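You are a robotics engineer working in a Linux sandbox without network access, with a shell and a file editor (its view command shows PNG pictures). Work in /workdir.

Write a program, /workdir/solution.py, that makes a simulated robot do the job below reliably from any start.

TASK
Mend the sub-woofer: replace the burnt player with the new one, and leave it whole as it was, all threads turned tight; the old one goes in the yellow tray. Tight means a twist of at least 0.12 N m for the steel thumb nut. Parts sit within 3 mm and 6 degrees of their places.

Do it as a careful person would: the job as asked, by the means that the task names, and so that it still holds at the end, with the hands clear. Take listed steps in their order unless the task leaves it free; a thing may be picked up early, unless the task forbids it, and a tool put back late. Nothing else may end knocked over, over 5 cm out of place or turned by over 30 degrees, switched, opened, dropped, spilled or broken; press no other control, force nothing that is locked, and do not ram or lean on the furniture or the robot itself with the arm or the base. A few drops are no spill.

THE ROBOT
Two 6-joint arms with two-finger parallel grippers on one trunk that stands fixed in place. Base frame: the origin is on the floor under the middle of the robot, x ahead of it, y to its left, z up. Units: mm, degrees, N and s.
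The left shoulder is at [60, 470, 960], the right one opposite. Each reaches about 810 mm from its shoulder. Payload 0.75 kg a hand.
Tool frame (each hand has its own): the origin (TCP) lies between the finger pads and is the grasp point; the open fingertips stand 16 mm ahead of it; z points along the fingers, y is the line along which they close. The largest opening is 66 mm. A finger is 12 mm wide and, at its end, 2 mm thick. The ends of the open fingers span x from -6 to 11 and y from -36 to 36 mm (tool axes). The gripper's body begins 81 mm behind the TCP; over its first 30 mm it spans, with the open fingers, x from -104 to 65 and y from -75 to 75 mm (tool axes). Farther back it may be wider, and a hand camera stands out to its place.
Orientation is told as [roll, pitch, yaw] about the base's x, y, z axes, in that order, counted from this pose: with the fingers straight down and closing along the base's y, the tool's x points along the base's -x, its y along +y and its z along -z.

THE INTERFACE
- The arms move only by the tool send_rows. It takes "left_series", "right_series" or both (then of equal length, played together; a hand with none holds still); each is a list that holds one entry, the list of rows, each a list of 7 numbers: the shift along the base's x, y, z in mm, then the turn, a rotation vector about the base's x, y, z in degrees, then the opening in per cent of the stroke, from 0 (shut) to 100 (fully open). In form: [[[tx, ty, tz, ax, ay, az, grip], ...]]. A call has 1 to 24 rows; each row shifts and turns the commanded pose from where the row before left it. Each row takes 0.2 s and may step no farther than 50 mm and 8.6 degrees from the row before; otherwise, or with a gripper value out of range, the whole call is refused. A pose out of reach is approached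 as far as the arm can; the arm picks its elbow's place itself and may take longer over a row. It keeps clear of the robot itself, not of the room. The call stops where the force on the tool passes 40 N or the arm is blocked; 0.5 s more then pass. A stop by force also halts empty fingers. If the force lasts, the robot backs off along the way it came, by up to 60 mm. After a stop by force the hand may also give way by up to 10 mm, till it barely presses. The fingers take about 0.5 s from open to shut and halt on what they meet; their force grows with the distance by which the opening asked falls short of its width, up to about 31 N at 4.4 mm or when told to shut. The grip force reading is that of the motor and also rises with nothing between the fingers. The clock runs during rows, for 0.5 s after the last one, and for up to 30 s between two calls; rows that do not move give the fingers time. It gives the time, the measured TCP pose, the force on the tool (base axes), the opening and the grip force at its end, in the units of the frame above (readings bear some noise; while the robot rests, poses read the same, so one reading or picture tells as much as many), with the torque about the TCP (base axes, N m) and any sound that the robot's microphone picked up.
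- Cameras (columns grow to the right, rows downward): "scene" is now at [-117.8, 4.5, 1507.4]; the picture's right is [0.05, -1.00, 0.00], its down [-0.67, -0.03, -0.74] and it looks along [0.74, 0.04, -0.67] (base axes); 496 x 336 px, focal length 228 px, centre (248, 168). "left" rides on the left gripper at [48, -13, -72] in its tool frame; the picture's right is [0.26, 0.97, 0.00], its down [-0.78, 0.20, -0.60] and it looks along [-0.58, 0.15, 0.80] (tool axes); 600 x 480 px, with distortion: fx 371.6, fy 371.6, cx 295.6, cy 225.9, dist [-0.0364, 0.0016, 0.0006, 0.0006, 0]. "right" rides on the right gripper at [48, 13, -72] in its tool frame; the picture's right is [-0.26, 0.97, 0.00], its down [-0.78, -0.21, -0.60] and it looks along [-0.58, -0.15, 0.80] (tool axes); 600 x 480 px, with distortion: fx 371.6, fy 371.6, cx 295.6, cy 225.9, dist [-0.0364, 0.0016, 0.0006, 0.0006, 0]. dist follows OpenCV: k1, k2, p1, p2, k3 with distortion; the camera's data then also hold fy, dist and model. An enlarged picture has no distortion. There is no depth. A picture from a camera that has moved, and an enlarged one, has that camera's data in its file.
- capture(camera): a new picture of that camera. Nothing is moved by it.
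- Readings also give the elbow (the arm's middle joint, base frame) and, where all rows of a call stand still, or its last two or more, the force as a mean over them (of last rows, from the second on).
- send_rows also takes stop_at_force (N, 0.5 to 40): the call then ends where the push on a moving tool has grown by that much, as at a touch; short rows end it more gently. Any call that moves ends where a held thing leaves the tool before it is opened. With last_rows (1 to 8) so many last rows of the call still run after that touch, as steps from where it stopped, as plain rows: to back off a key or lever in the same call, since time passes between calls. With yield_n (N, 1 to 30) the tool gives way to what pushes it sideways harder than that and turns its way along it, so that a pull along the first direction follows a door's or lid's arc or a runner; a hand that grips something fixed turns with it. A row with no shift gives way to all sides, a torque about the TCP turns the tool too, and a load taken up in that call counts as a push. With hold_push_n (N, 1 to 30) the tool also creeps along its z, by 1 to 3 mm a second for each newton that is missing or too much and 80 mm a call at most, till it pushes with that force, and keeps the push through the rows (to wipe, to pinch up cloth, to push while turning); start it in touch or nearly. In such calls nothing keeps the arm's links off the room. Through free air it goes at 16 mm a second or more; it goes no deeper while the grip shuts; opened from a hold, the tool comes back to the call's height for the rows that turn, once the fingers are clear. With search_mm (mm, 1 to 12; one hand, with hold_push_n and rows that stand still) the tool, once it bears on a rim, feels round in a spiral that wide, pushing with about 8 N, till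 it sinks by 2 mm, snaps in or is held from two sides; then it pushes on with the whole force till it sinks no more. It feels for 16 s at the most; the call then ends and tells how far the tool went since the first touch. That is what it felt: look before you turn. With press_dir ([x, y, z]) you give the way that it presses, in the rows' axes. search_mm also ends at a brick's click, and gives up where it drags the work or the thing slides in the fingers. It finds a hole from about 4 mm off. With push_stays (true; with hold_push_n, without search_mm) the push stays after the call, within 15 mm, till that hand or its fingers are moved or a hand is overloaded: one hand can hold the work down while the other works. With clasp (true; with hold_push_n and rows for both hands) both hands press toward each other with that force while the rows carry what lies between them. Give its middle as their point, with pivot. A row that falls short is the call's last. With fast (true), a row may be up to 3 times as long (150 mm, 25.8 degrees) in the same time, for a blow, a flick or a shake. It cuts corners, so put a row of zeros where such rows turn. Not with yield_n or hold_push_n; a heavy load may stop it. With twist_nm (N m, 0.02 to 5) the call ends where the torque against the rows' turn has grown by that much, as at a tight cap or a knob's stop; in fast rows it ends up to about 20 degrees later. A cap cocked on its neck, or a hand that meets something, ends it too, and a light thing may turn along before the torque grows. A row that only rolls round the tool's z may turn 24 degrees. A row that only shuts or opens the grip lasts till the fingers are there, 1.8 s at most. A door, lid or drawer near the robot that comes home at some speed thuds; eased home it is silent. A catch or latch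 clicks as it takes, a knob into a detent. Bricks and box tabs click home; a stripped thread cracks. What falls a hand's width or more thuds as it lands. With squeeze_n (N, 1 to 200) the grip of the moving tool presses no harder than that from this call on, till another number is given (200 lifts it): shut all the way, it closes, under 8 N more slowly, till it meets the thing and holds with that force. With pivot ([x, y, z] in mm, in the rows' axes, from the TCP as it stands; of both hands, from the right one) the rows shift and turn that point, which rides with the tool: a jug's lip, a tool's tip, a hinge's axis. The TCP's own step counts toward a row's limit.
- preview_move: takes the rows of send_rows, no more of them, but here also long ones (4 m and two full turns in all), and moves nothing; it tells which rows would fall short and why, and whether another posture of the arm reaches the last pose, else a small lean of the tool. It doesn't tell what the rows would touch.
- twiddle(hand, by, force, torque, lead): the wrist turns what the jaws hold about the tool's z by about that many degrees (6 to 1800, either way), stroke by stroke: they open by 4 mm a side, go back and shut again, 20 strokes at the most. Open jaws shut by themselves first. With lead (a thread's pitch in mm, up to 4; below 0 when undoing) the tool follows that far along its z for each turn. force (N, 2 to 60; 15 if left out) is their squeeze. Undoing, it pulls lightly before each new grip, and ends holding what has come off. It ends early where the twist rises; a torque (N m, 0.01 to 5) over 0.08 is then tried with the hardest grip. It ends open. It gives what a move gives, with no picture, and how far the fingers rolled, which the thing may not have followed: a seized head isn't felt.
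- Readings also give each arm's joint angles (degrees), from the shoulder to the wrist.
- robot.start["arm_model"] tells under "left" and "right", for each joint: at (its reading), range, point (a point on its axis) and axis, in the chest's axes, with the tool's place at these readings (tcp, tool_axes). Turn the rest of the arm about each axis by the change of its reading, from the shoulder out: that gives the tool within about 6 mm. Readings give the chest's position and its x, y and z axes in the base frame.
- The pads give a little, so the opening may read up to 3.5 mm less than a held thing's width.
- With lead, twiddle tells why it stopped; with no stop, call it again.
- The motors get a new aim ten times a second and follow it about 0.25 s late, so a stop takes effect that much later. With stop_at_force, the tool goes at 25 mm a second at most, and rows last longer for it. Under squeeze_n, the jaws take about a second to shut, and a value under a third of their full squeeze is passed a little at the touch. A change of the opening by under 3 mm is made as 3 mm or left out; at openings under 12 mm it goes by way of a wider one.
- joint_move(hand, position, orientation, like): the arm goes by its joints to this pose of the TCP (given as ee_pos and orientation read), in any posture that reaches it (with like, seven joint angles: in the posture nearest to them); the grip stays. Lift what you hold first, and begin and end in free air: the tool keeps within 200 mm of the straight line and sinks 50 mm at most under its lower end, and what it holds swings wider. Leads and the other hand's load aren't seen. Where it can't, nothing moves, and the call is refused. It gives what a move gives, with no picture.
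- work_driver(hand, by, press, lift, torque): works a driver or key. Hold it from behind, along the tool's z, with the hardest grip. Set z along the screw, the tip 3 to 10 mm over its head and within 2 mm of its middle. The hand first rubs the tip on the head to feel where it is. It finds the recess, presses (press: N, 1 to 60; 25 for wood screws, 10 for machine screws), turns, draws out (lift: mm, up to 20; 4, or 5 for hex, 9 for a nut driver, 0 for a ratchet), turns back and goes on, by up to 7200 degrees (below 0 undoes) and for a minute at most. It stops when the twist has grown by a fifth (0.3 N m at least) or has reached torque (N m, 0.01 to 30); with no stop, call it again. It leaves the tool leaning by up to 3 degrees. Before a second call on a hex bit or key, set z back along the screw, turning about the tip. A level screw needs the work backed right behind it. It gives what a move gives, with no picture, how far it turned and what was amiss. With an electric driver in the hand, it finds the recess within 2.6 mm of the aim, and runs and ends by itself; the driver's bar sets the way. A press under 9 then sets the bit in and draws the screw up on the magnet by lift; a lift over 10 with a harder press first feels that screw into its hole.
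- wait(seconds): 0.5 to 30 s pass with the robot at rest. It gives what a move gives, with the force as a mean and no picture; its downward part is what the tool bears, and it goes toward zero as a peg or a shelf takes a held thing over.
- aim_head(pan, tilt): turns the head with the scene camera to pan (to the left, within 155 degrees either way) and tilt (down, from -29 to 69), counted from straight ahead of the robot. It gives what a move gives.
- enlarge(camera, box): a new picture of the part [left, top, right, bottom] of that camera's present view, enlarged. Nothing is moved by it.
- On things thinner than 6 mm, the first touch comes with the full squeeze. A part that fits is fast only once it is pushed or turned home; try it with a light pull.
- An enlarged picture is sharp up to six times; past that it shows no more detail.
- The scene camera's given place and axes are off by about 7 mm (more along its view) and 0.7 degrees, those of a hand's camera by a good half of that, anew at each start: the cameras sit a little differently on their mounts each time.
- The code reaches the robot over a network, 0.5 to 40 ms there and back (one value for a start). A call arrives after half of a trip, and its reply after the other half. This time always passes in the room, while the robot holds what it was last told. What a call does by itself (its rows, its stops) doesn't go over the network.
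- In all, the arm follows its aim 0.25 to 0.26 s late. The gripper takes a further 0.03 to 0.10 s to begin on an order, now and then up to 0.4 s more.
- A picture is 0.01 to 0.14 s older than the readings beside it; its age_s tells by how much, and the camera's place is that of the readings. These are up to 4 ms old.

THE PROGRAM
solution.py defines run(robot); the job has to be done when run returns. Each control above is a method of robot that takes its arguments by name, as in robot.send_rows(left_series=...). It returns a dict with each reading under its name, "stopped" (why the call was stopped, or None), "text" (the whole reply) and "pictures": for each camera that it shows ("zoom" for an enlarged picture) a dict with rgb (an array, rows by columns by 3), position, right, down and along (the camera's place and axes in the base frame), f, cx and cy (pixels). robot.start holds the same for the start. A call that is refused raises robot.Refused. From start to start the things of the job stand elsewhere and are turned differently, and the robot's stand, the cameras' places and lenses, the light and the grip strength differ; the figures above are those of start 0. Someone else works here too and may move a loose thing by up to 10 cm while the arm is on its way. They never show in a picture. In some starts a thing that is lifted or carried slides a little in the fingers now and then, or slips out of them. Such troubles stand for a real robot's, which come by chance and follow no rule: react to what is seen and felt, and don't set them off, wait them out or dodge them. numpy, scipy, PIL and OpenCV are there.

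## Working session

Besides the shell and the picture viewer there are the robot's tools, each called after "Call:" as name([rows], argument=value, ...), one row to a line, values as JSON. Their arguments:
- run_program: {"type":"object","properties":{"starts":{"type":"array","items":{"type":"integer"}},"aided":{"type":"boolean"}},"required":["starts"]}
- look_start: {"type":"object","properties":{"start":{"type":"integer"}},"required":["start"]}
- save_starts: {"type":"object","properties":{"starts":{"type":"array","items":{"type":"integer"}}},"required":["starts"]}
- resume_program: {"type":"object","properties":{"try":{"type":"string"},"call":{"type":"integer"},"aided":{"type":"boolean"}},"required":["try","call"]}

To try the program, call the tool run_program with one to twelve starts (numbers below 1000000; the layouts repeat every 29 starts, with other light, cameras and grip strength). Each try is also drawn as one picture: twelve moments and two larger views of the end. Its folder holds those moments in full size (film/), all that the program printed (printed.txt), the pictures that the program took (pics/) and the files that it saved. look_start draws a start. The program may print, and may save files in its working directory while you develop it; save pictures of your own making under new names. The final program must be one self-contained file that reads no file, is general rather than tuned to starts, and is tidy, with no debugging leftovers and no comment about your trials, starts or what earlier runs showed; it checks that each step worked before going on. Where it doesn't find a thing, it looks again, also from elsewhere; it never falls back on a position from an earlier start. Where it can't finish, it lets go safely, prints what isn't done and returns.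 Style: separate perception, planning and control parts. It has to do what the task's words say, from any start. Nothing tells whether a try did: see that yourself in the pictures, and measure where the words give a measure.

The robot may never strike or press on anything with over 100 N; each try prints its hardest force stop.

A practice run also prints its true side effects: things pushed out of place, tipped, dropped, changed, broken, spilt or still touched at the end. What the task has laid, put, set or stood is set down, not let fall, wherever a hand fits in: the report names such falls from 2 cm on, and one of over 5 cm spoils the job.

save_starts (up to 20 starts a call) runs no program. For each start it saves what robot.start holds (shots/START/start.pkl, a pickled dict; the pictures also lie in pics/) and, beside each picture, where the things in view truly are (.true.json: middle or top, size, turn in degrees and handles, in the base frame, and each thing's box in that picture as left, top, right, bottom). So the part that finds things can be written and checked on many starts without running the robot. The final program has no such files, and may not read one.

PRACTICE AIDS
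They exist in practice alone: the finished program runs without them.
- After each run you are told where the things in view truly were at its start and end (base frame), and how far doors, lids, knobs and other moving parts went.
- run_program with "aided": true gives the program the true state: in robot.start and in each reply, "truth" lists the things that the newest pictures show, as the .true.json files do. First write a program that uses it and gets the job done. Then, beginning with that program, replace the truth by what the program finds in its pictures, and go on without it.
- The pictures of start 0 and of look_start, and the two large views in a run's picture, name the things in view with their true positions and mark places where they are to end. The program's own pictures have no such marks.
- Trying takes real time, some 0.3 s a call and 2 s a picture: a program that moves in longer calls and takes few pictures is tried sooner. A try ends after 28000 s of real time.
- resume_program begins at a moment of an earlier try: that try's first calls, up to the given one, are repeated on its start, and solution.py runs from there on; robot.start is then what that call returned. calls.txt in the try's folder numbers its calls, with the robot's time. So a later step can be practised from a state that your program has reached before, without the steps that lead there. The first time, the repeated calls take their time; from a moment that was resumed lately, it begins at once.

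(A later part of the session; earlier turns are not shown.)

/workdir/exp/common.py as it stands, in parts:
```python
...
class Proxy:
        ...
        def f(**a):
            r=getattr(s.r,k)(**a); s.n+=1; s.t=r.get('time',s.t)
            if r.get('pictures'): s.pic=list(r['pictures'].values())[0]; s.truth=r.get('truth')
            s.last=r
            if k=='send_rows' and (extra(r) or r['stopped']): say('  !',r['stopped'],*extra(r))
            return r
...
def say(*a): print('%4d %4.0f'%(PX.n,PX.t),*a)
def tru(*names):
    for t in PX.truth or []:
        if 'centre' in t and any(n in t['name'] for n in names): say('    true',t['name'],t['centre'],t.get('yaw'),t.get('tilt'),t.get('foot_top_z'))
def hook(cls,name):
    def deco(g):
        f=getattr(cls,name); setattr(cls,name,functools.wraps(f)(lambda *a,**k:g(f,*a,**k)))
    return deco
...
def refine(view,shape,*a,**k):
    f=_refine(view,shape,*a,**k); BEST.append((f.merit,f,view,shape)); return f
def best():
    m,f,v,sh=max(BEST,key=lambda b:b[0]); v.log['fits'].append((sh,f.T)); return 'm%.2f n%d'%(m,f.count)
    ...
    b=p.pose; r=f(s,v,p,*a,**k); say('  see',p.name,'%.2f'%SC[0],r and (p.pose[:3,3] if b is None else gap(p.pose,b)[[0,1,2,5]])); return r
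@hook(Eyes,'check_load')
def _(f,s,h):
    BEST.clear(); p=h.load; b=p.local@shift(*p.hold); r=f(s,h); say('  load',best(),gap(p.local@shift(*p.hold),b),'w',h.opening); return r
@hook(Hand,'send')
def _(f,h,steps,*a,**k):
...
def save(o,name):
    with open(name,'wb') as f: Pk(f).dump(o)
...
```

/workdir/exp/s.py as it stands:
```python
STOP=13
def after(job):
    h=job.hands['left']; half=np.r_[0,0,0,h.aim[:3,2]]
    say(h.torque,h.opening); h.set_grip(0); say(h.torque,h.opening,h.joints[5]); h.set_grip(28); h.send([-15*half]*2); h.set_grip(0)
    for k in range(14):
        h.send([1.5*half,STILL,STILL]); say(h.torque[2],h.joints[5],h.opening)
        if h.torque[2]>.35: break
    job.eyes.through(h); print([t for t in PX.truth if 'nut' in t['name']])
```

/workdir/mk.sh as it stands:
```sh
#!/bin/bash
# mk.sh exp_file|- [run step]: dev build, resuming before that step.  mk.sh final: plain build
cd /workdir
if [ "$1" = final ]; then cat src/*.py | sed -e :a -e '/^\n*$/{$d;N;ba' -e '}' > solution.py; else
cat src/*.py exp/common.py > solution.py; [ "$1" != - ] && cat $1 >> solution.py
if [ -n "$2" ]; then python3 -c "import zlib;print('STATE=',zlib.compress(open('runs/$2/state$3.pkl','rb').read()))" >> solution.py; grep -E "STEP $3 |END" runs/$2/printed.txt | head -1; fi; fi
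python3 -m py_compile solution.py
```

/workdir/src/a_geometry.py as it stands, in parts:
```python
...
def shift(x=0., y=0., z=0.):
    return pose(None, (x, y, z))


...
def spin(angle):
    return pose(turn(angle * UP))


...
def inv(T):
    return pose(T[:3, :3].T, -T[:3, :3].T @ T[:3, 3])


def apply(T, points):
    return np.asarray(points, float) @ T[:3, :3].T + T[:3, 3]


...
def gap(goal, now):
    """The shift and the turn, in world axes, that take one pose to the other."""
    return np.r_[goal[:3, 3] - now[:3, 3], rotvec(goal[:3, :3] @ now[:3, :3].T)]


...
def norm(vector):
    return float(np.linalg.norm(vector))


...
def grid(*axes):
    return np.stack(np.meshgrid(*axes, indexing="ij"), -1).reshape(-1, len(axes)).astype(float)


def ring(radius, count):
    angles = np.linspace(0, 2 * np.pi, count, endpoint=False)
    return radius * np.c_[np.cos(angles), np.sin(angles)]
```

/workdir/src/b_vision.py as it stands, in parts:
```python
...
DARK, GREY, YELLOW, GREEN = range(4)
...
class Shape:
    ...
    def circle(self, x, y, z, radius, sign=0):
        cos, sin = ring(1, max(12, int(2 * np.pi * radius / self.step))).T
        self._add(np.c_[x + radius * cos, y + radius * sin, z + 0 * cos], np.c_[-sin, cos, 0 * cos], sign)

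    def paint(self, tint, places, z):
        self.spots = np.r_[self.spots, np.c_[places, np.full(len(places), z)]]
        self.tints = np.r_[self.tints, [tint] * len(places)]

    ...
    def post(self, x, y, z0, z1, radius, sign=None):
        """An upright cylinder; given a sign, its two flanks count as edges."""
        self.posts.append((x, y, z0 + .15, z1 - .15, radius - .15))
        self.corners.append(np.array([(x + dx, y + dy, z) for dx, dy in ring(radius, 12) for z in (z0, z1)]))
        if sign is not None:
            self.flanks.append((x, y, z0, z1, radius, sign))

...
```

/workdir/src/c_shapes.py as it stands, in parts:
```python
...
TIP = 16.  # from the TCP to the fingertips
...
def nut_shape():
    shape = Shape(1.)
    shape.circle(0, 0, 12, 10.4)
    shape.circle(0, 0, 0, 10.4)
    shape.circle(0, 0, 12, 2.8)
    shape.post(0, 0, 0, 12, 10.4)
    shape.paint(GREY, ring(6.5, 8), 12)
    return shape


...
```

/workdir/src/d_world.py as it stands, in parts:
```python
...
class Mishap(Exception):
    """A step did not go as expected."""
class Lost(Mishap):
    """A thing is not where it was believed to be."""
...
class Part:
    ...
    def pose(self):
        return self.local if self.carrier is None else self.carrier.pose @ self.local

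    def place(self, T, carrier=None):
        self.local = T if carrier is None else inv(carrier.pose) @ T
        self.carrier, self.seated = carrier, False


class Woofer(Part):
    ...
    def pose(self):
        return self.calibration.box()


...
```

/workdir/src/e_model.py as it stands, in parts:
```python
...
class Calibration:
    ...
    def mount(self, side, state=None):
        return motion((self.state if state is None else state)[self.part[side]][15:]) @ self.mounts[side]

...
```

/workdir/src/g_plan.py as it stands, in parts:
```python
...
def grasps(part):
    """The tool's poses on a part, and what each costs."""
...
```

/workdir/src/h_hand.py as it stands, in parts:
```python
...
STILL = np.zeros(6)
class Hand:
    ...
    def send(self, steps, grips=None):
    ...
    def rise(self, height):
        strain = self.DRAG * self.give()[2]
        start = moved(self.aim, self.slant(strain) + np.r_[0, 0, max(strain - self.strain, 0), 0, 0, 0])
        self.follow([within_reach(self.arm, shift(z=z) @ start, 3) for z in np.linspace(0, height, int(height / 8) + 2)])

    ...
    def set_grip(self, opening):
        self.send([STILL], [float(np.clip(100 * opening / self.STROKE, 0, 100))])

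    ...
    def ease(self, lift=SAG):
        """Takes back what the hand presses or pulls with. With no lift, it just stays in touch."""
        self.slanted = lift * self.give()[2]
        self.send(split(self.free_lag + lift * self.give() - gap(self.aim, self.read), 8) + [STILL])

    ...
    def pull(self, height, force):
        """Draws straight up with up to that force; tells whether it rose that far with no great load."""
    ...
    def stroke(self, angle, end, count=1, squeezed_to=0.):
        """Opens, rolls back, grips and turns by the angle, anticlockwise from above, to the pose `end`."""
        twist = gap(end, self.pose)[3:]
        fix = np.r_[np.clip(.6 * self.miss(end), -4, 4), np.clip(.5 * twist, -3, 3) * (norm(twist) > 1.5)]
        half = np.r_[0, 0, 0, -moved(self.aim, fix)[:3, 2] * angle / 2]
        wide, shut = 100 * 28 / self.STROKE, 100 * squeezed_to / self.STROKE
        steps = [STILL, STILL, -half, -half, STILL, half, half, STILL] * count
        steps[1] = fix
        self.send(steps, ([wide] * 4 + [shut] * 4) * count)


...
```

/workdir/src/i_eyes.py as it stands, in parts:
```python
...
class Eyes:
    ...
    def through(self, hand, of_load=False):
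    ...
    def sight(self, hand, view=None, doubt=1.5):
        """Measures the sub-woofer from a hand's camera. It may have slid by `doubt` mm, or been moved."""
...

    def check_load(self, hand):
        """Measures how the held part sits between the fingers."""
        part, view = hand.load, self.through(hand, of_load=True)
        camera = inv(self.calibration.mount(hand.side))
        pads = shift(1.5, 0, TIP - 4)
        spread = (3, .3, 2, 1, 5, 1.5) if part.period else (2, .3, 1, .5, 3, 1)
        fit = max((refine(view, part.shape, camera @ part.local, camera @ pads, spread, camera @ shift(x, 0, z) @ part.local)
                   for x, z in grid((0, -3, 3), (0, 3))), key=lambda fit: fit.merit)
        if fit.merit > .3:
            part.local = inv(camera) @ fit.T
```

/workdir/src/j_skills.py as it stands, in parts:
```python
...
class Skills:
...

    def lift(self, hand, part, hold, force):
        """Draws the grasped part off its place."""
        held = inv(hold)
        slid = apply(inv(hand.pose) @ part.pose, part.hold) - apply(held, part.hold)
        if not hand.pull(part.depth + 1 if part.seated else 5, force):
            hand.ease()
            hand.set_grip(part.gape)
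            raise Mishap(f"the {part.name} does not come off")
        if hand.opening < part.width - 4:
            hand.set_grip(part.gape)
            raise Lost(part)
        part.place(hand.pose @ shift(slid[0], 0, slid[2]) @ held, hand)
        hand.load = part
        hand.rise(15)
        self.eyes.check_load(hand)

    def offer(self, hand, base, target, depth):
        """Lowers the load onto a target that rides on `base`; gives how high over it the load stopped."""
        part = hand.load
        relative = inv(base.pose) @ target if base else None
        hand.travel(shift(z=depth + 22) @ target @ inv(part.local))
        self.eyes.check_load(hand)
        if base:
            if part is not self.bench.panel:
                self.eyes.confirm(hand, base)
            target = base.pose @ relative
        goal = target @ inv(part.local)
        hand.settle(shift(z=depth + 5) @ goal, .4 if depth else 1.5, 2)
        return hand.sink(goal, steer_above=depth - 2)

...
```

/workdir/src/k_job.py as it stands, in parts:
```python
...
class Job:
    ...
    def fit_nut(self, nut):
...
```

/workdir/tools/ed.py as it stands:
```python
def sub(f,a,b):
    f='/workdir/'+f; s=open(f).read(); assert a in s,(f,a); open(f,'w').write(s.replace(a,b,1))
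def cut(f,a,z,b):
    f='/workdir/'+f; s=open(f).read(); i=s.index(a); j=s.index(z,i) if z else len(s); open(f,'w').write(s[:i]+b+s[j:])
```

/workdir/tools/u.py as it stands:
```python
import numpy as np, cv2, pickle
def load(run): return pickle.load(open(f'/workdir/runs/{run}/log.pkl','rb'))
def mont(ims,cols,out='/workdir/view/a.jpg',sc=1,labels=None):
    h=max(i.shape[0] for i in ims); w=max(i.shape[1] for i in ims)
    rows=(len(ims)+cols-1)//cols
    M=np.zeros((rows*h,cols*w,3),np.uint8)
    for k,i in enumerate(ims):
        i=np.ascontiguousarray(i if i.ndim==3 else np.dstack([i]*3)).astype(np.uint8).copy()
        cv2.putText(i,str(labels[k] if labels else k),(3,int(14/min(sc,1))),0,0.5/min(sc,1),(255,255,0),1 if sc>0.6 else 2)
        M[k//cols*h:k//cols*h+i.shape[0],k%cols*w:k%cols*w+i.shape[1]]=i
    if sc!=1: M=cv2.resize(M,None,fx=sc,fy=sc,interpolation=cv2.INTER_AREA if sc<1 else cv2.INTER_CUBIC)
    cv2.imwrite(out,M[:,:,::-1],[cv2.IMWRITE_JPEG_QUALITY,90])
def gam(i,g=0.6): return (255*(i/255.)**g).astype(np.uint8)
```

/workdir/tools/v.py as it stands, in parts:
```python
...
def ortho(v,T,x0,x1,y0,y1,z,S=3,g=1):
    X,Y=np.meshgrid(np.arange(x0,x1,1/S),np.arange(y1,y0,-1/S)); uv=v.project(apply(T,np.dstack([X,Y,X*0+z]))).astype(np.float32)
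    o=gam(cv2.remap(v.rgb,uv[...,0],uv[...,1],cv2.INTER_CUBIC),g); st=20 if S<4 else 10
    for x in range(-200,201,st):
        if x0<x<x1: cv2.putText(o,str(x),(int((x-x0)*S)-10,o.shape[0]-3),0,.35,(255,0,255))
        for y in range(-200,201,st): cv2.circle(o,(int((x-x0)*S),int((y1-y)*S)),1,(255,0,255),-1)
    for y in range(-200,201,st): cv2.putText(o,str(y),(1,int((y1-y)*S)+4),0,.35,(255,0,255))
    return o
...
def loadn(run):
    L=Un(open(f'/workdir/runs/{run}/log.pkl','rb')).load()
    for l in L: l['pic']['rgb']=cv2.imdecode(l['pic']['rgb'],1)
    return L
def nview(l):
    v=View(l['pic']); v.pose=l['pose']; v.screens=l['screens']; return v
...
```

View /workdir/view/a.jpg

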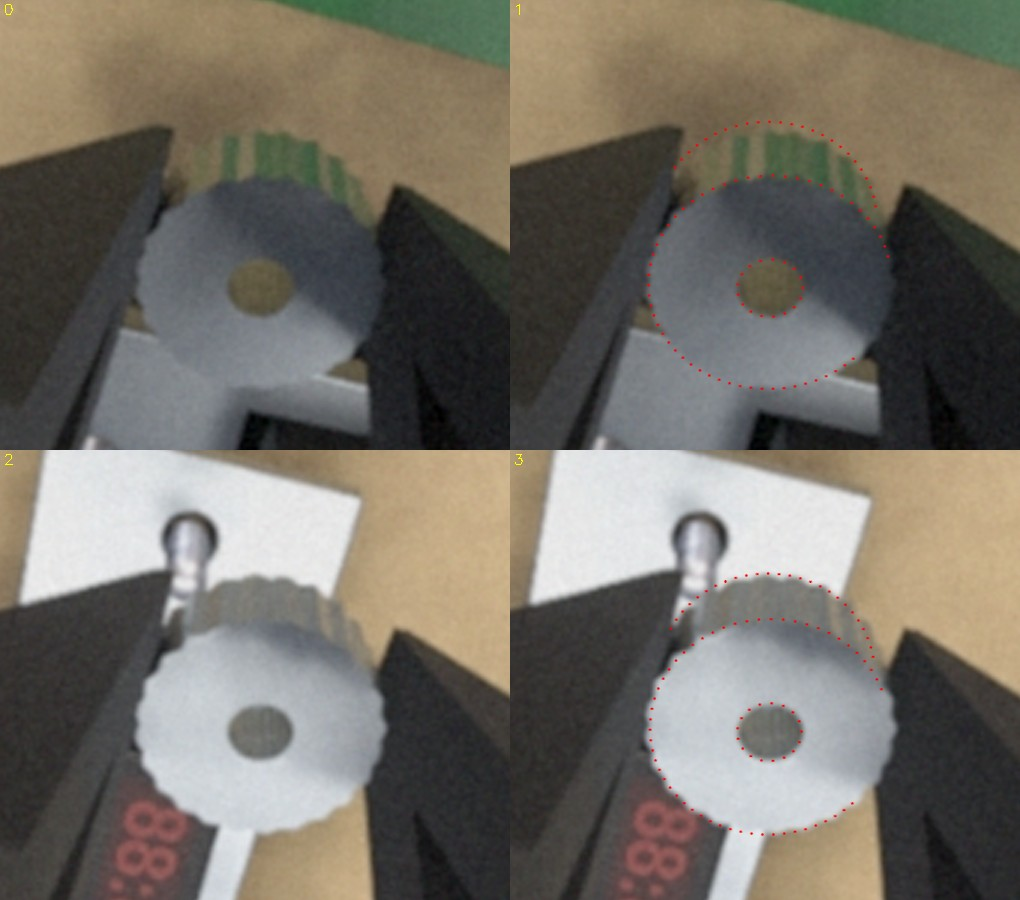

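```bash
cd /workdir; python3 - <<'E'
exec(open('/workdir/tools/v.py').read())
np.set_printoptions(precision=2,suppress=True)
L=loadn('026_start0'); M=loadn('025_start0')
l=[l for l in L if l['n']==540][0]
print([t for t in l['truth'] if 'nut' in t['name']])
print([(l['n'],l['tag']) for l in M if l['tag'][0] in '67' and 'left' not in l['tag'] or 'nut' in l['tag']])
l=[l for l in L if l['n']==525][0]
v=nview(l); T=l['fits'][-1][1]
W=inv(l['box'])@v.pose@T; print(W[:3,3])
Tb=l['fits'][0][1]; W=inv(Tb)@T; print(W[:3,3]); W=shift(W[0,3],W[1,3],110)
ims=[ortho(v,Tb@W,-16,16,-16,16,z,S=15) for z in (0,12)]
for im in ims:
    for r in (2.5,10): cv2.circle(im,(240,240),int(r*15),(255,0,0),1)
mont(ims,2)
E
```

```text
[{'name': 'steel thumb nut', 'centre': [360.0, 128.0, 905.0], 'size': [21.0, 21.0, 12.0], 'yaw': -55.0, 'tilt': 3, 'foot_top_z': [898.0, 912.0]}, {'name': 'steel thumb nut', 'centre': [450.0, 163.0, 856.0], 'size': [21.0, 21.0, 12.0], 'yaw': -154.0, 'tilt': 0, 'foot_top_z': [850.0, 862.0]}]
[(198, 'grasp thumb nut 1'), (255, '6:load'), (258, '6:load'), (273, 'grasp thumb nut 2'), (338, '7:load'), (341, '7:load')]
[-73.42   1.96 111.17]
[-72.65   1.24 111.42]
```

View /workdir/view/a.jpg

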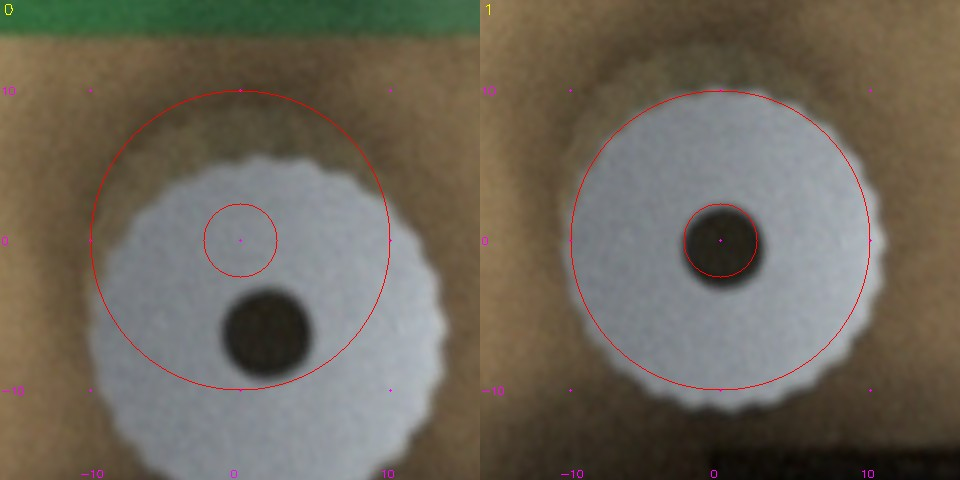

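```bash
cd /workdir; python3 - <<'E'
exec(open('tools/ed.py').read())
cut('src/c_shapes.py','    shape.circle(0, 0, 12, 10.4)','    shape.paint(GREY, ring(6.5','''    shape.circle(0, 0, 12, 10.6)
    shape.circle(0, 0, 0, 10.6)
    shape.circle(0, 0, 12, 2.75)
    shape.post(0, 0, 0, 12, 10.6)
''')
cut('src/i_eyes.py','    def check_load',None,'''    def check_load(self, hand, part, held, standing=False):
        """How a part sits between the fingers. One view tells little of its depth, but while the
        part is still standing its height is known, and later it can only have slid downward."""
        view, camera = self.through(hand, of_load=True), inv(self.calibration.mount(hand.side))
        pads = shift(1.5, 0, TIP - 4)
        if standing:
            spread, starts = (2.5, .6, .15, .4, .6, 1.5), grid((0, -3, 3), [0])
        elif part.period:
            spread, starts = (2, .3, 2, 1, 5, 1.5), grid((0, -3, 3), (0, 3))
        else:
            spread, starts = (.3, .2, 2, .4, 1.5, 1), grid([0], (0, 2.5, 5))
        fit = max((refine(view, part.shape, camera @ held, camera @ pads, spread, camera @ shift(x, 0, z) @ held)
                   for x, z in starts), key=lambda fit: fit.merit)
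        return inv(camera) @ fit.T if fit.merit > .3 else held


''')
cut('src/j_skills.py','    def lift(','    def offer(','''    def lift(self, hand, part, hold, force):
        """Draws the grasped part off its place."""
        slid = apply(inv(hand.pose) @ part.pose, part.hold) - apply(inv(hold), part.hold)
        held = self.eyes.check_load(hand, part, shift(slid[0], 0, slid[2]) @ inv(hold), standing=True)
        if not hand.pull(part.depth + 1 if part.seated else 5, force):
            hand.ease()
            hand.set_grip(part.gape)
            raise Mishap(f"the {part.name} does not come off")
        if hand.opening < part.width - 4:
            hand.set_grip(part.gape)
            raise Lost(part)
        part.place(hand.pose @ held, hand)
        hand.load = part
        hand.rise(15)

''')
sub('src/j_skills.py','''        self.eyes.check_load(hand)
        if base:''','''        part.local = self.eyes.check_load(hand, part, part.local)
        if base:''')
cut('exp/common.py',"@hook(Eyes,'check_load')","@hook(Hand,'send')",'''@hook(Eyes,'check_load')
def _(f,s,h,p,held,**k):
    BEST.clear(); r=f(s,h,p,held,**k); say('  load',best(),gap(r@shift(*p.hold),held@shift(*p.hold)),'w',h.opening); return r
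''')
E
./mk.sh exp/s.py 026_start0 12
```

```text
 522  962 STEP 12 screw on thumb nut 1
```

Call:
resume_program(try="026_start0", call=522, aided=true)

```text
start 0: the program ran to its end; ended at 1106 s after 77 calls; force stops 0; side effects: sub cabinet was pushed out of place; sub nut is still touched; picture: runs/027_start0/film.png
truly, at the start (base frame, mm): new player middle [597.0, -63.0, 756.0], turned 128.0 degrees; sub-woofer face panel middle [495.0, 100.0, 870.0], turned -90.0 degrees; black control knob middle [419.0, 138.0, 890.0], turned -90.0 degrees; black control knob middle [455.0, 138.0, 890.0], turned -90.0 degrees; black control knob middle [491.0, 138.0, 890.0], turned -90.0 degrees; burnt player middle [465.0, 62.0, 866.0], turned -90.0 degrees; yellow tray top [383.0, -103.0, 744.0], turned 105.0 degrees; small sub-woofer middle [495.0, 100.0, 817.0], turned -90.0 degrees; yellow tray middle [383.0, -103.0, 751.0], turned 105.0 degrees
truly, at the end (base frame, mm): new player middle [412.0, 127.0, 866.0], turned -89.0 degrees; clamp frame middle [411.0, 127.0, 861.0], turned -89.0 degrees; steel thumb nut middle [359.0, 126.0, 873.0], turned 125.0 degrees; sub-woofer face panel middle [410.0, 323.0, 760.0], turned -89.0 degrees; burnt player middle [386.0, -111.0, 760.0], turned -149.0 degrees; yellow tray top [383.0, -103.0, 744.0], turned 105.0 degrees; small sub-woofer middle [441.0, 166.0, 817.0], turned -89.0 degrees; yellow tray middle [383.0, -103.0, 751.0], turned 105.0 degrees; sub-woofer leaflet middle [759.0, 217.0, 873.0], turned -98.0 degrees; rear right speaker middle [575.0, 475.0, 792.0], turned -90.0 degrees
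 522    0 STEP 12 screw on thumb nut 1
 525  969   see thumb nut 1 0.63 [ 0.7 -0.2 -0.7 -0. ]
 529  975   load m0.53 n95 [-1.5  0.9  0.1  0.2 -0.1 -0. ] w 19.8
 535  981   pull (5, 15) True Fmin -4.9 w 19.8
 539  989   load m0.63 n95 [-0.4  0.   0.5 -0.  -1.5  0. ] w 19.8
 545  996   sink left -1.6 xy [-1.4 -0.3] F [ 1.1 -0.4  7.1]
 580 1086 END
 580 1086 [0.1 0.2 0.1] 19.8
 581 1086 [0.1 0.1 0. ] 19.5 22.0
 585 1091 0.07 50.9 19.5
 586 1092 0.02 49.2 19.5
 587 1093 0.06 47.8 19.5
 588 1094 0.06 46.2 19.5
 589 1095 0.03 44.7 19.5
 590 1096 0.07 43.2 19.5
 591 1098 0.06 41.8 19.5
 592 1099 0.11 40.2 19.5
 593 1100 0.07 38.7 19.5
 594 1101 0.03 37.0 19.5
 595 1102 0.05 35.7 19.5
 596 1103 0.08 34.3 19.5
 597 1105 0.03 32.7 19.5
 598 1106 0.07 31.1 19.5
[{'name': 'steel thumb nut', 'centre': [359.0, 126.0, 873.0], 'size': [21.0, 21.0, 12.0], 'yaw': 125.0, 'tilt': 0, 'foot_top_z': [867.0, 879.0]}]
```

```bash
cd /workdir; sed -n '19,60p' runs/027_start0/rows.txt | cut -c1-10,45-220; sed -n '575,590p' runs/027_start0/calls.txt | cut -c1-200
```

```text
547 999.2 ] tip [-81.6 -39.7 132.2] F [ 2.  -0.4 -1.1] Tz 0.07 w 20.2 lag [ 1.3 -0.7  6.9 -0.5 -0.3 -0.7]
548 1002.4 ] tip [-81.6 -39.6 131.7] F [ 0.4 -0.9 -0.4] Tz 0.01 w 19.8 lag [ 1.3 -0.1  8.4 -0.5 -0.3 -0.4]
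549 1005.3 ] tip [-81.7 -39.2 131.2] F [ 4.5 -5.6  0.3] Tz 0.00 w 20.2 lag [ 1.4  0.1 10.1 -0.6 -0.5 -0.4]
550 1008.5 ] tip [-81.9 -38.9 131.4] F [ 4.6 -6.6 -0.1] Tz 0.00 w 20.2 lag [ 1.6  0.2 11.3 -0.7 -0.5 -0.4]
551 1010.6 ] tip [-82.8 -38.8 131.3] F [ 5.3 -6.  -0.4] Tz 0.02 w 20.2 lag [ 2.7  0.4 12.7 -0.9 -0.7 -0.5]
553 1013.5 ] tip [-82.6 -38.1 132. ] F [-0.7 -0.4 -1.3] Tz 0.07 w 19.8 lag [ 3.4 -0.2 13.1 -1.  -0.8 -0.3]
554 1016.1 ] tip [-82.3 -38.6 132.8] F [-0.1  0.1 -1.7] Tz -0.01 w 20.2 lag [ 3.7 -0.1 13.1 -0.9 -0.9 -0.3]
555 1019.2 ] tip [-81.2 -38.6 133.4] F [-0.2 -1.3 -1.6] Tz 0.04 w 19.8 lag [ 3.  -0.  12.8 -0.9 -0.8 -0.7]
556 1021.8 ] tip [-80.9 -38.5 133.9] F [ 2.1 -4.2  0.5] Tz 0.02 w 20.2 lag [ 2.4 -0.1 12.2 -0.8 -0.8 -0.6]
557 1024.9 ] tip [-81.2 -38.8 134. ] F [ 2.4 -3.7 -0.5] Tz 0.00 w 20.2 lag [ 2.4  0.2 11.5 -0.8 -0.7 -0.4]
559 1028.4 ] tip [-80.9 -40.  134.2] F [ 4.1 -6.  -0.8] Tz -0.01 w 20.2 lag [ 2.4  0.9 10.5 -0.7 -0.6 -0.4]
560 1031.2 ] tip [-81.5 -39.4 133.4] F [ 1.8 -3.   1. ] Tz 0.03 w 20.2 lag [ 2.6  1.2 10.5 -0.6 -0.6 -0.4]
561 1034.3 ] tip [-81.1 -39.6 133.6] F [ 5.3 -6.6 -0.2] Tz 0.04 w 19.8 lag [ 2.1  1.8 10.  -0.4 -0.5 -0.6]
562 1037.58] tip [-81.9 -38.9 133.5] F [ 3.5 -4.4 -0.3] Tz 0.07 w 20.2 lag [ 2.6  1.8  9.4 -0.5 -0.4 -0.4]
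563 1040.4 ] tip [-82.1 -38.5 133.1] F [ 0.1 -1.4  0.1] Tz 0.04 w 19.8 lag [ 3.   1.8  9.2 -0.5 -0.5 -0.3]
565 1044.3 ] tip [-80.2 -39.8 133.2] F [ 2.4 -3.3  0.1] Tz 0.00 w 20.2 lag [ 2.   2.   8.8 -0.3 -0.4 -0.5]
566 1047.1 ] tip [-81.8 -38.5 131.5] F [ 0.4 -2.2 -1.5] Tz 0.02 w 20.2 lag [ 2.8  1.5  9.9 -0.5 -0.6 -0.3]
567 1050.3 ] tip [-81.3 -38.4 132. ] F [ 1.9 -3.8  0.3] Tz 0.05 w 19.8 lag [ 2.4  1.3  9.8 -0.5 -0.7 -0.3]
568 1053.4 ] tip [-81.7 -38.1 132.2] F [ 1.5 -2.7  0.3] Tz 0.05 w 20.2 lag [ 2.6  0.9  9.7 -0.5 -0.6 -0.4]
569 1056.6 ] tip [-82.2 -37.9 132.4] F [ 0.8 -1.  -0.9] Tz 0.07 w 19.8 lag [ 3.2  0.5  9.4 -0.7 -0.7 -0.3]
571 1060.8 ] tip [-80.7 -39.3 132.6] F [ 2.3 -3.2 -0.2] Tz 0.07 w 20.2 lag [ 3.   0.8  9.  -0.5 -0.5 -0.6]
572 1063.38] tip [-81.2 -39.2 132.2] F [-1.6  0.4  0.2] Tz 0.01 w 19.8 lag [ 3.   1.1  8.9 -0.5 -0.5 -0.3]
573 1066.2 ] tip [-80.9 -39.5 132.2] F [-0.2 -1.2 -0.5] Tz 0.06 w 20.2 lag [ 2.4  1.7  8.7 -0.4 -0.4 -0.6]
574 1069.4 ] tip [-81.4 -38.8 131.2] F [-0.5 -1.9  0.4] Tz 0.02 w 20.2 lag [ 2.5  1.5  9.4 -0.4 -0.4 -0.3]
575 1072.3 ] tip [-81.6 -38.6 131.4] F [ 3.9 -3.7  0.1] Tz 0.06 w 20.2 lag [ 2.6  1.6  9.4 -0.4 -0.4 -0.5]
577 1076.4 ] tip [-81.3 -39.2 131.6] F [ 0.8 -2.8 -0.1] Tz 0.03 w 20.2 lag [ 2.8  1.6  9.1 -0.5 -0.5 -0.4]
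578 1079.5 ] tip [-81.5 -39.  131.1] F [-0.7 -0.8  0.3] Tz 0.02 w 19.8 lag [ 2.8  1.8  9.5 -0.4 -0.6 -0.4]
579 1082.4 ] tip [-81.5 -38.8 131.1] F [ 3.9 -4.2  0.6] Tz 0.09 w 20.2 lag [ 2.8  1.8  9.6 -0.5 -0.5 -0.4]
580 1085.6 ] tip [-81.8 -38.7 130.9] F [ 4.6 -5.4  0.5] Tz 0.12 w 19.8 lag [ 3.   1.8  9.8 -0.5 -0.4 -0.5]
581 1086.58 -38.7 130.9] F [ 3.5 -4.9 -0.1] Tz 0.03 w 19.5 lag [ 3.   1.8  9.8 -0.4 -0.4 -0.2]
582 1087.88 -38.6 130.9] F [ 2.4 -3.2 -1.9] Tz 0.00 w 28.5 lag [ 3.   1.7  9.8 -0.6 -0.5 -0.3]
583 1088.7 ] tip [-81.  -37.4 131.1] F [ 0.  -0.8 -2.5] Tz -0.02 w 28.5 lag [ 2.3  0.6  9.6 -0.6 -0.5  0.4]
584 1089.74 -37.5 131.2] F [ 0.5 -1.1 -0.7] Tz 0.00 w 19.5 lag [ 2.6  0.7  9.5 -0.6 -0.5  0.1]
585 1090.85] tip [-81.5 -37.5 131.2] F [ 1.  -1.6  0.2] Tz 0.07 w 19.5 lag [ 2.7  0.7  9.5 -0.6 -0.6 -0.7]
586 1092.05] tip [-81.5 -37.6 131.2] F [ 1.5 -2.1  0.3] Tz 0.02 w 19.5 lag [ 2.7  0.7  9.5 -0.7 -0.6 -0.5]
587 1093.15] tip [-81.5 -37.5 131.2] F [ 1.4 -2.5  0.2] Tz 0.06 w 19.5 lag [ 2.7  0.7  9.5 -0.7 -0.5 -0.6]
588 1094.35] tip [-81.5 -37.7 131.2] F [ 1.6 -2.2 -0.1] Tz 0.06 w 19.5 lag [ 2.7  0.8  9.5 -0.6 -0.6 -0.6]
589 1095.45] tip [-81.5 -37.7 131.2] F [ 1.6 -2.4  0.5] Tz 0.03 w 19.5 lag [ 2.7  0.8  9.5 -0.6 -0.5 -0.5]
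590 1096.55] tip [-81.5 -37.8 131.2] F [ 1.6 -2.4 -0.3] Tz 0.07 w 19.5 lag [ 2.7  0.9  9.5 -0.7 -0.6 -0.5]
591 1097.75] tip [-81.6 -37.7 131.2] F [ 1.3 -2.4 -0.5] Tz 0.06 w 19.5 lag [ 2.7  0.9  9.5 -0.6 -0.6 -0.6]
592 1098.85] tip [-81.5 -37.7 131.2] F [ 1.6 -1.9 -0.1] Tz 0.11 w 19.5 lag [ 2.7  0.9  9.5 -0.6 -0.5 -0.5]
593 1100.05] tip [-81.5 -37.8 131.2] F [ 1.7 -3.3  0.1] Tz 0.07 w 19.5 lag [ 2.7  1.   9.5 -0.7 -0.6 -0.5]
575 1072.3 s send_rows
576 1072.4 s capture
577 1076.4 s send_rows
578 1079.5 s send_rows
579 1082.4 s send_rows
580 1085.6 s send_rows
581 1086.5 s send_rows
582 1087.8 s send_rows
583 1088.7 s send_rows
584 1089.7 s send_rows
585 1090.8 s send_rows
586 1092.0 s send_rows
587 1093.1 s send_rows
588 1094.3 s send_rows
589 1095.4 s send_rows
590 1096.5 s send_rows
```

```bash
cd /workdir; cat > exp/s.py <<'E'
STOP=13
def after(job):
    h=job.hands['left']; nut=job.bench.nuts[0]
    hold=min(grasps(nut)[0], key=lambda hold: norm(gap(nut.pose @ hold, h.pose))); end=spin(-22)@hold
    out=[]
    for k in range(32):
        h.stroke(-44,nut.pose@end,squeezed_to=nut.width-.5); nut.local=shift(z=max(2-k*.1,0))@nut.seat
        out.append('%.2f/%.1f/%.1f'%(h.torque[2],(gap(h.aim,h.read)-h.free_lag)[5],h.opening))
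        if k%5==4 or k>27: job.eyes.sight(h); t=[t for t in PX.truth if 'nut' in t['name']][0]; say(*out,t['yaw'],t['centre'][2]); out=[]
    half=np.r_[0,0,0,h.aim[:3,2]]
    h.set_grip(28); h.send([-15*half]*2); h.set_grip(0)
    for k in range(14):
        h.send([1*half,STILL,STILL]); say(h.torque[2],h.joints[5],h.opening)
        if h.torque[2]>.35: break
    print(PX.last['text'])
    job.eyes.through(h); print([t for t in PX.truth if 'nut' in t['name']])
E
./mk.sh exp/s.py 027_start0 13
```

```text
 580 1086 END
```

Call:
resume_program(try="027_start0", call=580, aided=true)

```text
start 0: the program ran to its end; ended at 1208 s after 59 calls; force stops 0; side effects: sub cabinet was pushed out of place; sub nut is still touched; picture: runs/028_start0/film.png
truly, at the start (base frame, mm): new player middle [597.0, -63.0, 756.0], turned 128.0 degrees; sub-woofer face panel middle [495.0, 100.0, 870.0], turned -90.0 degrees; black control knob middle [419.0, 138.0, 890.0], turned -90.0 degrees; black control knob middle [455.0, 138.0, 890.0], turned -90.0 degrees; black control knob middle [491.0, 138.0, 890.0], turned -90.0 degrees; burnt player middle [465.0, 62.0, 866.0], turned -90.0 degrees; yellow tray top [383.0, -103.0, 744.0], turned 105.0 degrees; small sub-woofer middle [495.0, 100.0, 817.0], turned -90.0 degrees; yellow tray middle [383.0, -103.0, 751.0], turned 105.0 degrees
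truly, at the end (base frame, mm): new player middle [406.0, 133.0, 866.0], turned -91.0 degrees; clamp frame middle [405.0, 133.0, 862.0], turned -91.0 degrees; steel thumb nut middle [353.0, 134.0, 870.0], turned -141.0 degrees; steel thumb nut middle [443.0, 170.0, 856.0], turned -158.0 degrees; sub-woofer face panel middle [411.0, 324.0, 760.0], turned -89.0 degrees; burnt player middle [386.0, -111.0, 760.0], turned -149.0 degrees; yellow tray top [383.0, -103.0, 744.0], turned 105.0 degrees; small sub-woofer middle [437.0, 170.0, 817.0], turned -91.0 degrees; yellow tray middle [383.0, -103.0, 751.0], turned 105.0 degrees; sub-woofer leaflet middle [759.0, 217.0, 873.0], turned -98.0 degrees; rear right speaker middle [575.0, 475.0, 792.0], turned -90.0 degrees
 580    0 END
 586 1101 0.02/-0.5/20.2 0.04/-0.4/19.8 0.00/-0.2/20.2 -0.01/-0.1/20.2 0.02/-0.4/20.2 -70.0 872.0
 592 1117 -0.01/-0.2/20.2 0.00/-0.6/19.8 0.03/-0.3/20.2 0.05/-0.4/19.8 0.07/-0.6/20.2 73.0 872.0
 598 1133 0.08/-0.5/20.2 -0.01/-0.2/20.2 0.03/-0.6/20.2 0.06/-0.3/19.8 0.01/-0.1/20.2 -142.0 871.0
 604 1148 0.07/-0.5/19.8 0.07/-0.4/20.2 0.00/-0.4/19.8 -0.02/-0.3/20.2 0.01/-0.5/20.2 1.0 871.0
 610 1164 -0.03/-0.3/19.8 0.00/-0.4/20.2 0.00/-0.4/19.8 0.05/-0.7/20.2 -0.02/-0.6/19.8 147.0 870.0
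 615 1176 -0.01/-0.1/19.8 0.01/-0.3/20.2 0.05/-0.3/20.2 0.05/-0.4/20.2 -1.0 870.0
 617 1180 0.07/-0.4/20.2 -41.0 870.0
 619 1184 0.06/-0.5/20.2 -84.0 870.0
 621 1188 0.01/-0.5/19.8 -127.0 870.0
 625 1193 0.05 48.3 19.5
 626 1194 -0.02 46.7 19.5
 627 1196 0.05 46.0 19.5
 628 1197 0.05 44.9 19.5
 629 1198 0.05 44.2 19.5
 630 1199 -0.01 42.5 19.5
 631 1200 0.05 41.7 19.5
 632 1201 0.05 41.0 19.5
 633 1202 0.04 39.7 19.5
 634 1204 0.05 38.9 19.5
 635 1205 0.04 37.9 19.5
 636 1206 0.03 37.1 19.5
 637 1207 0.03 35.4 19.5
 638 1208 -0.01 34.8 19.5
time: 1208.3
left_ee_pos: [357.1, 139.5, 886.4]
left_orientation: [1.4, 1.4, -13.5]
left_force: [-0.3, 0.6, 1.5]
left_mean force: [0.29, -0.27, -0.11]
left_torque: [-0.17, -0.21, -0.01]
left_grip_width: 19.5
left_grasp_force: 30.9
left_joint angles: [48.2, 24.3, 0.0, 89.9, -0.4, 67.8, 34.8]
left_elbow: [178.1, 338.0, 1209.1]
right_ee_pos: [255.5, -430.3, 1090.8]
right_orientation: [-1.7, -1.6, -0.8]
right_force: [0.0, -0.8, 0.2]
right_mean force: [0.15, -0.09, 0.03]
right_torque: [-0.01, -0.01, 0.0]
right_grip_width: 36.8
right_grasp_force: 0.0
right_joint angles: [13.5, -30.7, 0.0, 112.6, -2.0, 96.9, 14.0]
right_elbow: [-39.3, -493.8, 1248.1]
left joints allow a turn about the tool's z of: [210.0, -140.0]
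chest position: [-0.1, 0.2, 960.2]
chest axes: [[1.0, 0.0, -0.0001], [0.0, 1.0, 0.0], [0.0001, 0.0, 1.0]]
head pan, tilt: [0.1, 52.0]
[{'name': 'steel thumb nut', 'centre': [353.0, 134.0, 870.0], 'size': [21.0, 21.0, 12.0], 'yaw': -141.0, 'tilt': 0, 'foot_top_z': [864.0, 876.0]}, {'name': 'steel thumb nut', 'centre': [443.0, 170.0, 856.0], 'size': [21.0, 21.0, 12.0], 'yaw': -158.0, 'tilt': 0, 'foot_top_z': [850.0, 862.0]}]
```

```bash
cd /workdir; python3 - <<'E'
exec(open('tools/ed.py').read())
cut('src/h_hand.py','        twist = gap(end, self.pose)[3:]','        half = np.r_','''        miss, twist, closing = self.miss(end), gap(end, self.pose)[3:], self.pose[:3, 1]
        miss = .5 * (miss - closing * (miss @ closing)) + .07 * self.force * (1, 1, 0)
        fix = np.r_[np.clip(miss, -4, 4), np.clip(.5 * twist, -3, 3) * (norm(twist) > 1.5)]
''')
exec(open('/workdir/tools/v.py').read())
M=loadn('025_start0')
l=[l for l in M if l['n']==198][0]
print([(t['name'],t['centre'],t['foot_top_z']) for t in l['truth'] if 'nut' in t['name'] or 'frame' in t['name'] or 'burnt' in t['name']])
E
cat > exp/s.py <<'E'
STOP=13
def after(job):
    h=job.hands['left']; nut=job.bench.nuts[0]
    hold=min(grasps(nut)[0], key=lambda hold: norm(gap(nut.pose @ hold, h.pose))); end=spin(-22)@hold
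    out=[]; hi=0
    for k in range(50):
        h.stroke(-44,nut.pose@end,squeezed_to=nut.width-.5); nut.local=shift(z=max(2-k*.1,0))@nut.seat
        out.append('%.2f/%.1f/%.0f'%(h.torque[2],(gap(h.aim,h.read)-h.free_lag)[5],PX.last['left_grasp_force']))
        if k%8==7 or k>30: job.eyes.sight(h); t=[t for t in PX.truth if 'nut' in t['name']][0]; say(*out[-2:],t['yaw'],t['centre'],job.bench.woofer.pose[:2,3]); out=[]
        hi+=h.torque[2]>.12
        if hi>3: break
    half=np.r_[0,0,0,h.aim[:3,2]]
    h.set_grip(28); h.send([-15*half]*2); h.set_grip(0)
    for k in range(14):
        h.send([1*half,STILL,STILL]); say(h.torque[2],h.joints[5],h.opening)
        if h.torque[2]>.4: break
    job.eyes.through(h); print([t for t in PX.truth if 'nut' in t['name']])
E
./mk.sh exp/s.py 027_start0 13
```

```text
[('clamp frame', [414.0, 109.0, 861.0], [859.0, 864.0]), ('steel thumb nut', [360.0, 107.0, 871.0], [865.0, 877.0]), ('burnt player', [413.0, 109.0, 866.0], [850.0, 883.0])]
 580 1086 END
```

Call:
resume_program(try="027_start0", call=580, aided=true)

```text
start 0: the program ran to its end; ended at 1280 s after 90 calls; force stops 0; side effects: sub cabinet was pushed out of place; sub nut is still touched; picture: runs/029_start0/film.png
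truly, at the start (base frame, mm): new player middle [597.0, -63.0, 756.0], turned 128.0 degrees; sub-woofer face panel middle [495.0, 100.0, 870.0], turned -90.0 degrees; black control knob middle [419.0, 138.0, 890.0], turned -90.0 degrees; black control knob middle [455.0, 138.0, 890.0], turned -90.0 degrees; black control knob middle [491.0, 138.0, 890.0], turned -90.0 degrees; burnt player middle [465.0, 62.0, 866.0], turned -90.0 degrees; yellow tray top [383.0, -103.0, 744.0], turned 105.0 degrees; small sub-woofer middle [495.0, 100.0, 817.0], turned -90.0 degrees; yellow tray middle [383.0, -103.0, 751.0], turned 105.0 degrees
truly, at the end (base frame, mm): new player middle [411.0, 126.0, 867.0], turned -89.0 degrees; clamp frame middle [410.0, 126.0, 868.0], turned -89.0 degrees; steel thumb nut middle [358.0, 125.0, 869.0], turned -138.0 degrees; steel thumb nut middle [446.0, 165.0, 856.0], turned -156.0 degrees; sub-woofer face panel middle [410.0, 323.0, 760.0], turned -89.0 degrees; burnt player middle [386.0, -111.0, 760.0], turned -149.0 degrees; yellow tray top [383.0, -103.0, 744.0], turned 105.0 degrees; small sub-woofer middle [440.0, 165.0, 817.0], turned -89.0 degrees; yellow tray middle [383.0, -103.0, 751.0], turned 105.0 degrees; sub-woofer leaflet middle [759.0, 217.0, 873.0], turned -98.0 degrees; rear right speaker middle [575.0, 475.0, 792.0], turned -90.0 degrees
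 0.06/-0.4/8 0.06/-0.6/11 -171.0 [358.0, 126.0, 871.0] [443.  162.3]
 616 1184 0.09/-0.7/11 0.10/-0.4/9 -156.0 [357.0, 127.0, 870.0] [442.6 162.5]
 618 1188 0.04/-0.7/12 161.0 [357.0, 126.0, 870.0] [442.6 162.4]
 620 1191 0.04/-0.6/8 117.0 [357.0, 126.0, 870.0] [442.6 162.3]
 622 1196 0.08/-0.7/9 85.0 [357.0, 126.0, 870.0] [442.7 162.2]
 624 1200 0.06/-0.6/9 56.0 [358.0, 126.0, 869.0] [442.9 161.9]
 626 1205 0.08/-0.3/6 27.0 [358.0, 126.0, 869.0] [442.8 162.1]
 628 1209 0.09/-1.0/11 9.0 [358.0, 126.0, 869.0] [443.  161.9]
 630 1214 0.01/-0.5/8 -5.0 [358.0, 126.0, 869.0] [442.9 161.6]
 632 1218   sight m0.57 n555 [ 0.  -0.2 -0.1  0.1]
 632 1218 0.03/-0.6/12 -27.0 [358.0, 126.0, 869.0] [442.9 161.4]
 634 1222   sight m0.56 n549 [ 0.2  0.1 -0.1  0. ]
 634 1222 0.06/-0.7/10 -32.0 [358.0, 126.0, 869.0] [443.1 161.5]
 636 1226   sight m0.57 n550 [ 0.1  0.  -0.1  0. ]
 636 1226 0.01/-0.3/9 -38.0 [358.0, 126.0, 869.0] [443.2 161.5]
 638 1230   sight m0.56 n551 [-0.2 -0.3 -0.1  0.1]
 638 1230 0.00/-0.1/11 -42.0 [358.0, 125.0, 869.0] [443.  161.2]
 640 1234   sight m0.57 n551 [-0.1  0.1 -0.1 -0. ]
 640 1234 0.08/-0.7/11 -49.0 [358.0, 125.0, 869.0] [442.9 161.3]
 642 1239   sight m0.55 n546 [-0.1 -0.1 -0.1 -0. ]
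 642 1239 0.04/-0.7/9 -64.0 [358.0, 125.0, 869.0] [442.8 161.2]
 644 1243   sight m0.55 n546 [ 0.2 -0.  -0.1 -0.1]
 644 1243 0.04/-0.3/9 -70.0 [358.0, 125.0, 869.0] [443.  161.2]
 646 1247   sight m0.55 n550 [-0.2  0.2 -0.   0.1]
 646 1247 0.08/-0.7/11 -81.0 [358.0, 125.0, 869.0] [442.8 161.4]
 648 1251   sight m0.55 n548 [ 0.1  0.  -0.  -0. ]
 648 1251 0.02/-0.0/8 -96.0 [358.0, 125.0, 869.0] [442.9 161.4]
 650 1255   sight m0.55 n551 [0.1 0.1 0.  0.1]
 650 1255 0.11/-0.4/10 -120.0 [358.0, 125.0, 869.0] [443.  161.4]
 652 1260   sight m0.54 n549 [-0.  -0.2 -0.   0.1]
 652 1260 0.06/-0.8/8 -125.0 [358.0, 125.0, 869.0] [443.  161.2]
 656 1265 0.05 50.3 19.5
 657 1266 0.05 48.9 19.5
 658 1267 0.07 48.2 19.5
 659 1269 0.06 46.8 19.5
 660 1270 0.02 46.0 19.5
 661 1271 0.07 44.9 19.5
 662 1272 0.1 44.0 19.5
 663 1273 0.03 42.6 19.5
 664 1274 0.11 42.2 19.5
 665 1276 0.0 40.7 19.5
 666 1277 0.05 39.9 19.5
 667 1278 0.06 38.9 19.5
 668 1279 0.03 38.1 19.5
 669 1280 0.0 37.0 19.5
[{'name': 'steel thumb nut', 'centre': [358.0, 125.0, 869.0], 'size': [21.0, 21.0, 12.0], 'yaw': -138.0, 'tilt': 0, 'foot_top_z': [863.0, 875.0]}, {'name': 'steel thumb nut', 'centre': [446.0, 165.0, 856.0], 'size': [21.0, 21.0, 12.0], 'yaw': -156.0, 'tilt': 0, 'foot_top_z': [850.0, 862.0]}]
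```

```bash
cd /workdir; ls runs/029_start0/film; python3 - <<'E'
exec(open('/workdir/tools/v.py').read())
L=loadn('029_start0')
for l in L[:8]+L[8::4]+L[-1:]: print(l['n'],[(t['name'][:7],t['centre'][2],t['tilt'],t['foot_top_z']) for t in l['truth'] if 'nut' in t['name'] and t['centre'][2]>860 or 'frame' in t['name'] or 'new' in t['name']])
mont([gam(l['pic']['rgb'],.8) for l in (L[1],L[-1])],2)
E
```

```text
00_1082s.png
01_1082s.png
02_1141s.png
03_1141s.png
04_1141s.png
05_1205s.png
06_1205s.png
07_1269s.png
08_1269s.png
09_1269s.png
10_1280s.png
11_1280s.png
589 [('new pla', 866.0, 0, [850.0, 883.0]), ('clamp f', 861.0, 0, [859.0, 864.0]), ('steel t', 872.0, 0, [866.0, 878.0])]
598 [('new pla', 866.0, 0, [850.0, 883.0]), ('clamp f', 861.0, 0, [859.0, 864.0]), ('steel t', 871.0, 0, [865.0, 877.0])]
607 [('new pla', 866.0, 0, [850.0, 883.0]), ('clamp f', 861.0, 0, [859.0, 864.0]), ('steel t', 871.0, 0, [865.0, 877.0])]
616 [('new pla', 866.0, 0, [850.0, 883.0]), ('clamp f', 862.0, 1, [858.0, 867.0]), ('steel t', 870.0, 0, [864.0, 876.0])]
618 [('new pla', 866.0, 0, [850.0, 883.0]), ('clamp f', 863.0, 2, [858.0, 868.0]), ('steel t', 870.0, 0, [864.0, 876.0])]
620 [('new pla', 866.0, 0, [850.0, 883.0]), ('clamp f', 864.0, 3, [858.0, 870.0]), ('steel t', 870.0, 0, [864.0, 876.0])]
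622 [('new pla', 866.0, 0, [850.0, 883.0]), ('clamp f', 864.0, 4, [857.0, 871.0]), ('steel t', 870.0, 0, [864.0, 876.0])]
624 [('new pla', 866.0, 0, [850.0, 883.0]), ('clamp f', 865.0, 4, [857.0, 872.0]), ('steel t', 869.0, 0, [863.0, 875.0])]
626 [('new pla', 866.0, 0, [850.0, 883.0]), ('clamp f', 865.0, 5, [857.0, 873.0]), ('steel t', 869.0, 0, [863.0, 875.0])]
634 [('new pla', 866.0, 0, [850.0, 883.0]), ('clamp f', 866.0, 6, [857.0, 875.0]), ('steel t', 869.0, 0, [863.0, 875.0])]
642 [('new pla', 866.0, 0, [850.0, 883.0]), ('clamp f', 866.0, 7, [856.0, 876.0]), ('steel t', 869.0, 0, [863.0, 875.0])]
650 [('new pla', 866.0, 0, [850.0, 883.0]), ('clamp f', 867.0, 8, [856.0, 879.0]), ('steel t', 869.0, 0, [863.0, 875.0])]
670 [('new pla', 867.0, 0, [850.0, 884.0]), ('clamp f', 868.0, 9, [855.0, 880.0]), ('steel t', 869.0, 0, [863.0, 875.0])]
```

View /workdir/view/a.jpg

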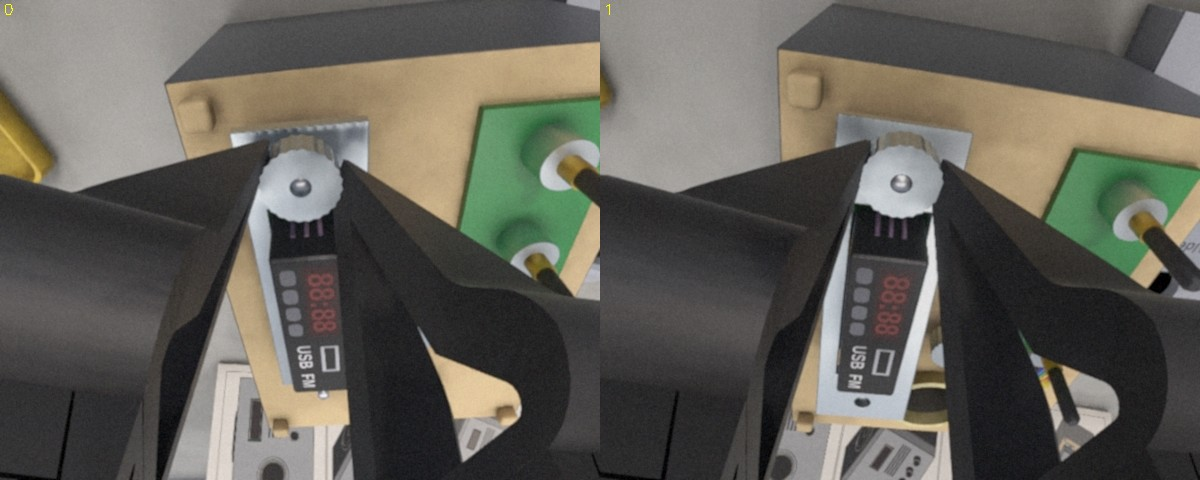

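```bash
cd /workdir; cat > exp/s.py <<'E'
STOP=13
def ends(h,nut): return spin(-22)@min(grasps(nut)[0], key=lambda hold: norm(gap(nut.pose @ hold, h.pose)))
def after(job):
    h=job.hands['left']; nut=job.bench.nuts[0]; end=ends(h,nut)
    for k in range(11):
        h.stroke(-44,nut.pose@end,2); nut.local=shift(z=max(2-k*.2,0))@nut.seat
        if k%3==2: job.eyes.sight(h)
    h.set_grip(35); h.rise(35); job.eyes.sight(h); tru('nut')
    def so(s,h,nut,hold):
        end=ends(h,nut)
        for k in range(25):
            h.stroke(-44,nut.pose@end,2); nut.local=shift(z=max(4.8-k*.2,0))@nut.seat
            if k%3==2: job.eyes.sight(h)
    Skills.screw_on=so; nut=job.bench.nuts[1]
    job.fit_nut(nut); save((job,14,PX.n),'state14.pkl'); say('STEP 14 ')
    end=ends(h,nut); hi=0
    for k in range(25):
        h.stroke(-44,nut.pose@end); o='%.2f/%.1f/%.0f'%(h.torque[2],(gap(h.aim,h.read)-h.free_lag)[5],PX.last['left_grasp_force']); hi+=h.torque[2]>.15
        job.eyes.sight(h); say(o,[(t['yaw'],t['centre'][2],t['tilt']) for t in PX.truth if 'nut' in t['name'] or 'frame' in t['name']])
        if hi>4: break
E
./mk.sh exp/s.py 027_start0 13
```

```text
 580 1086 END
```

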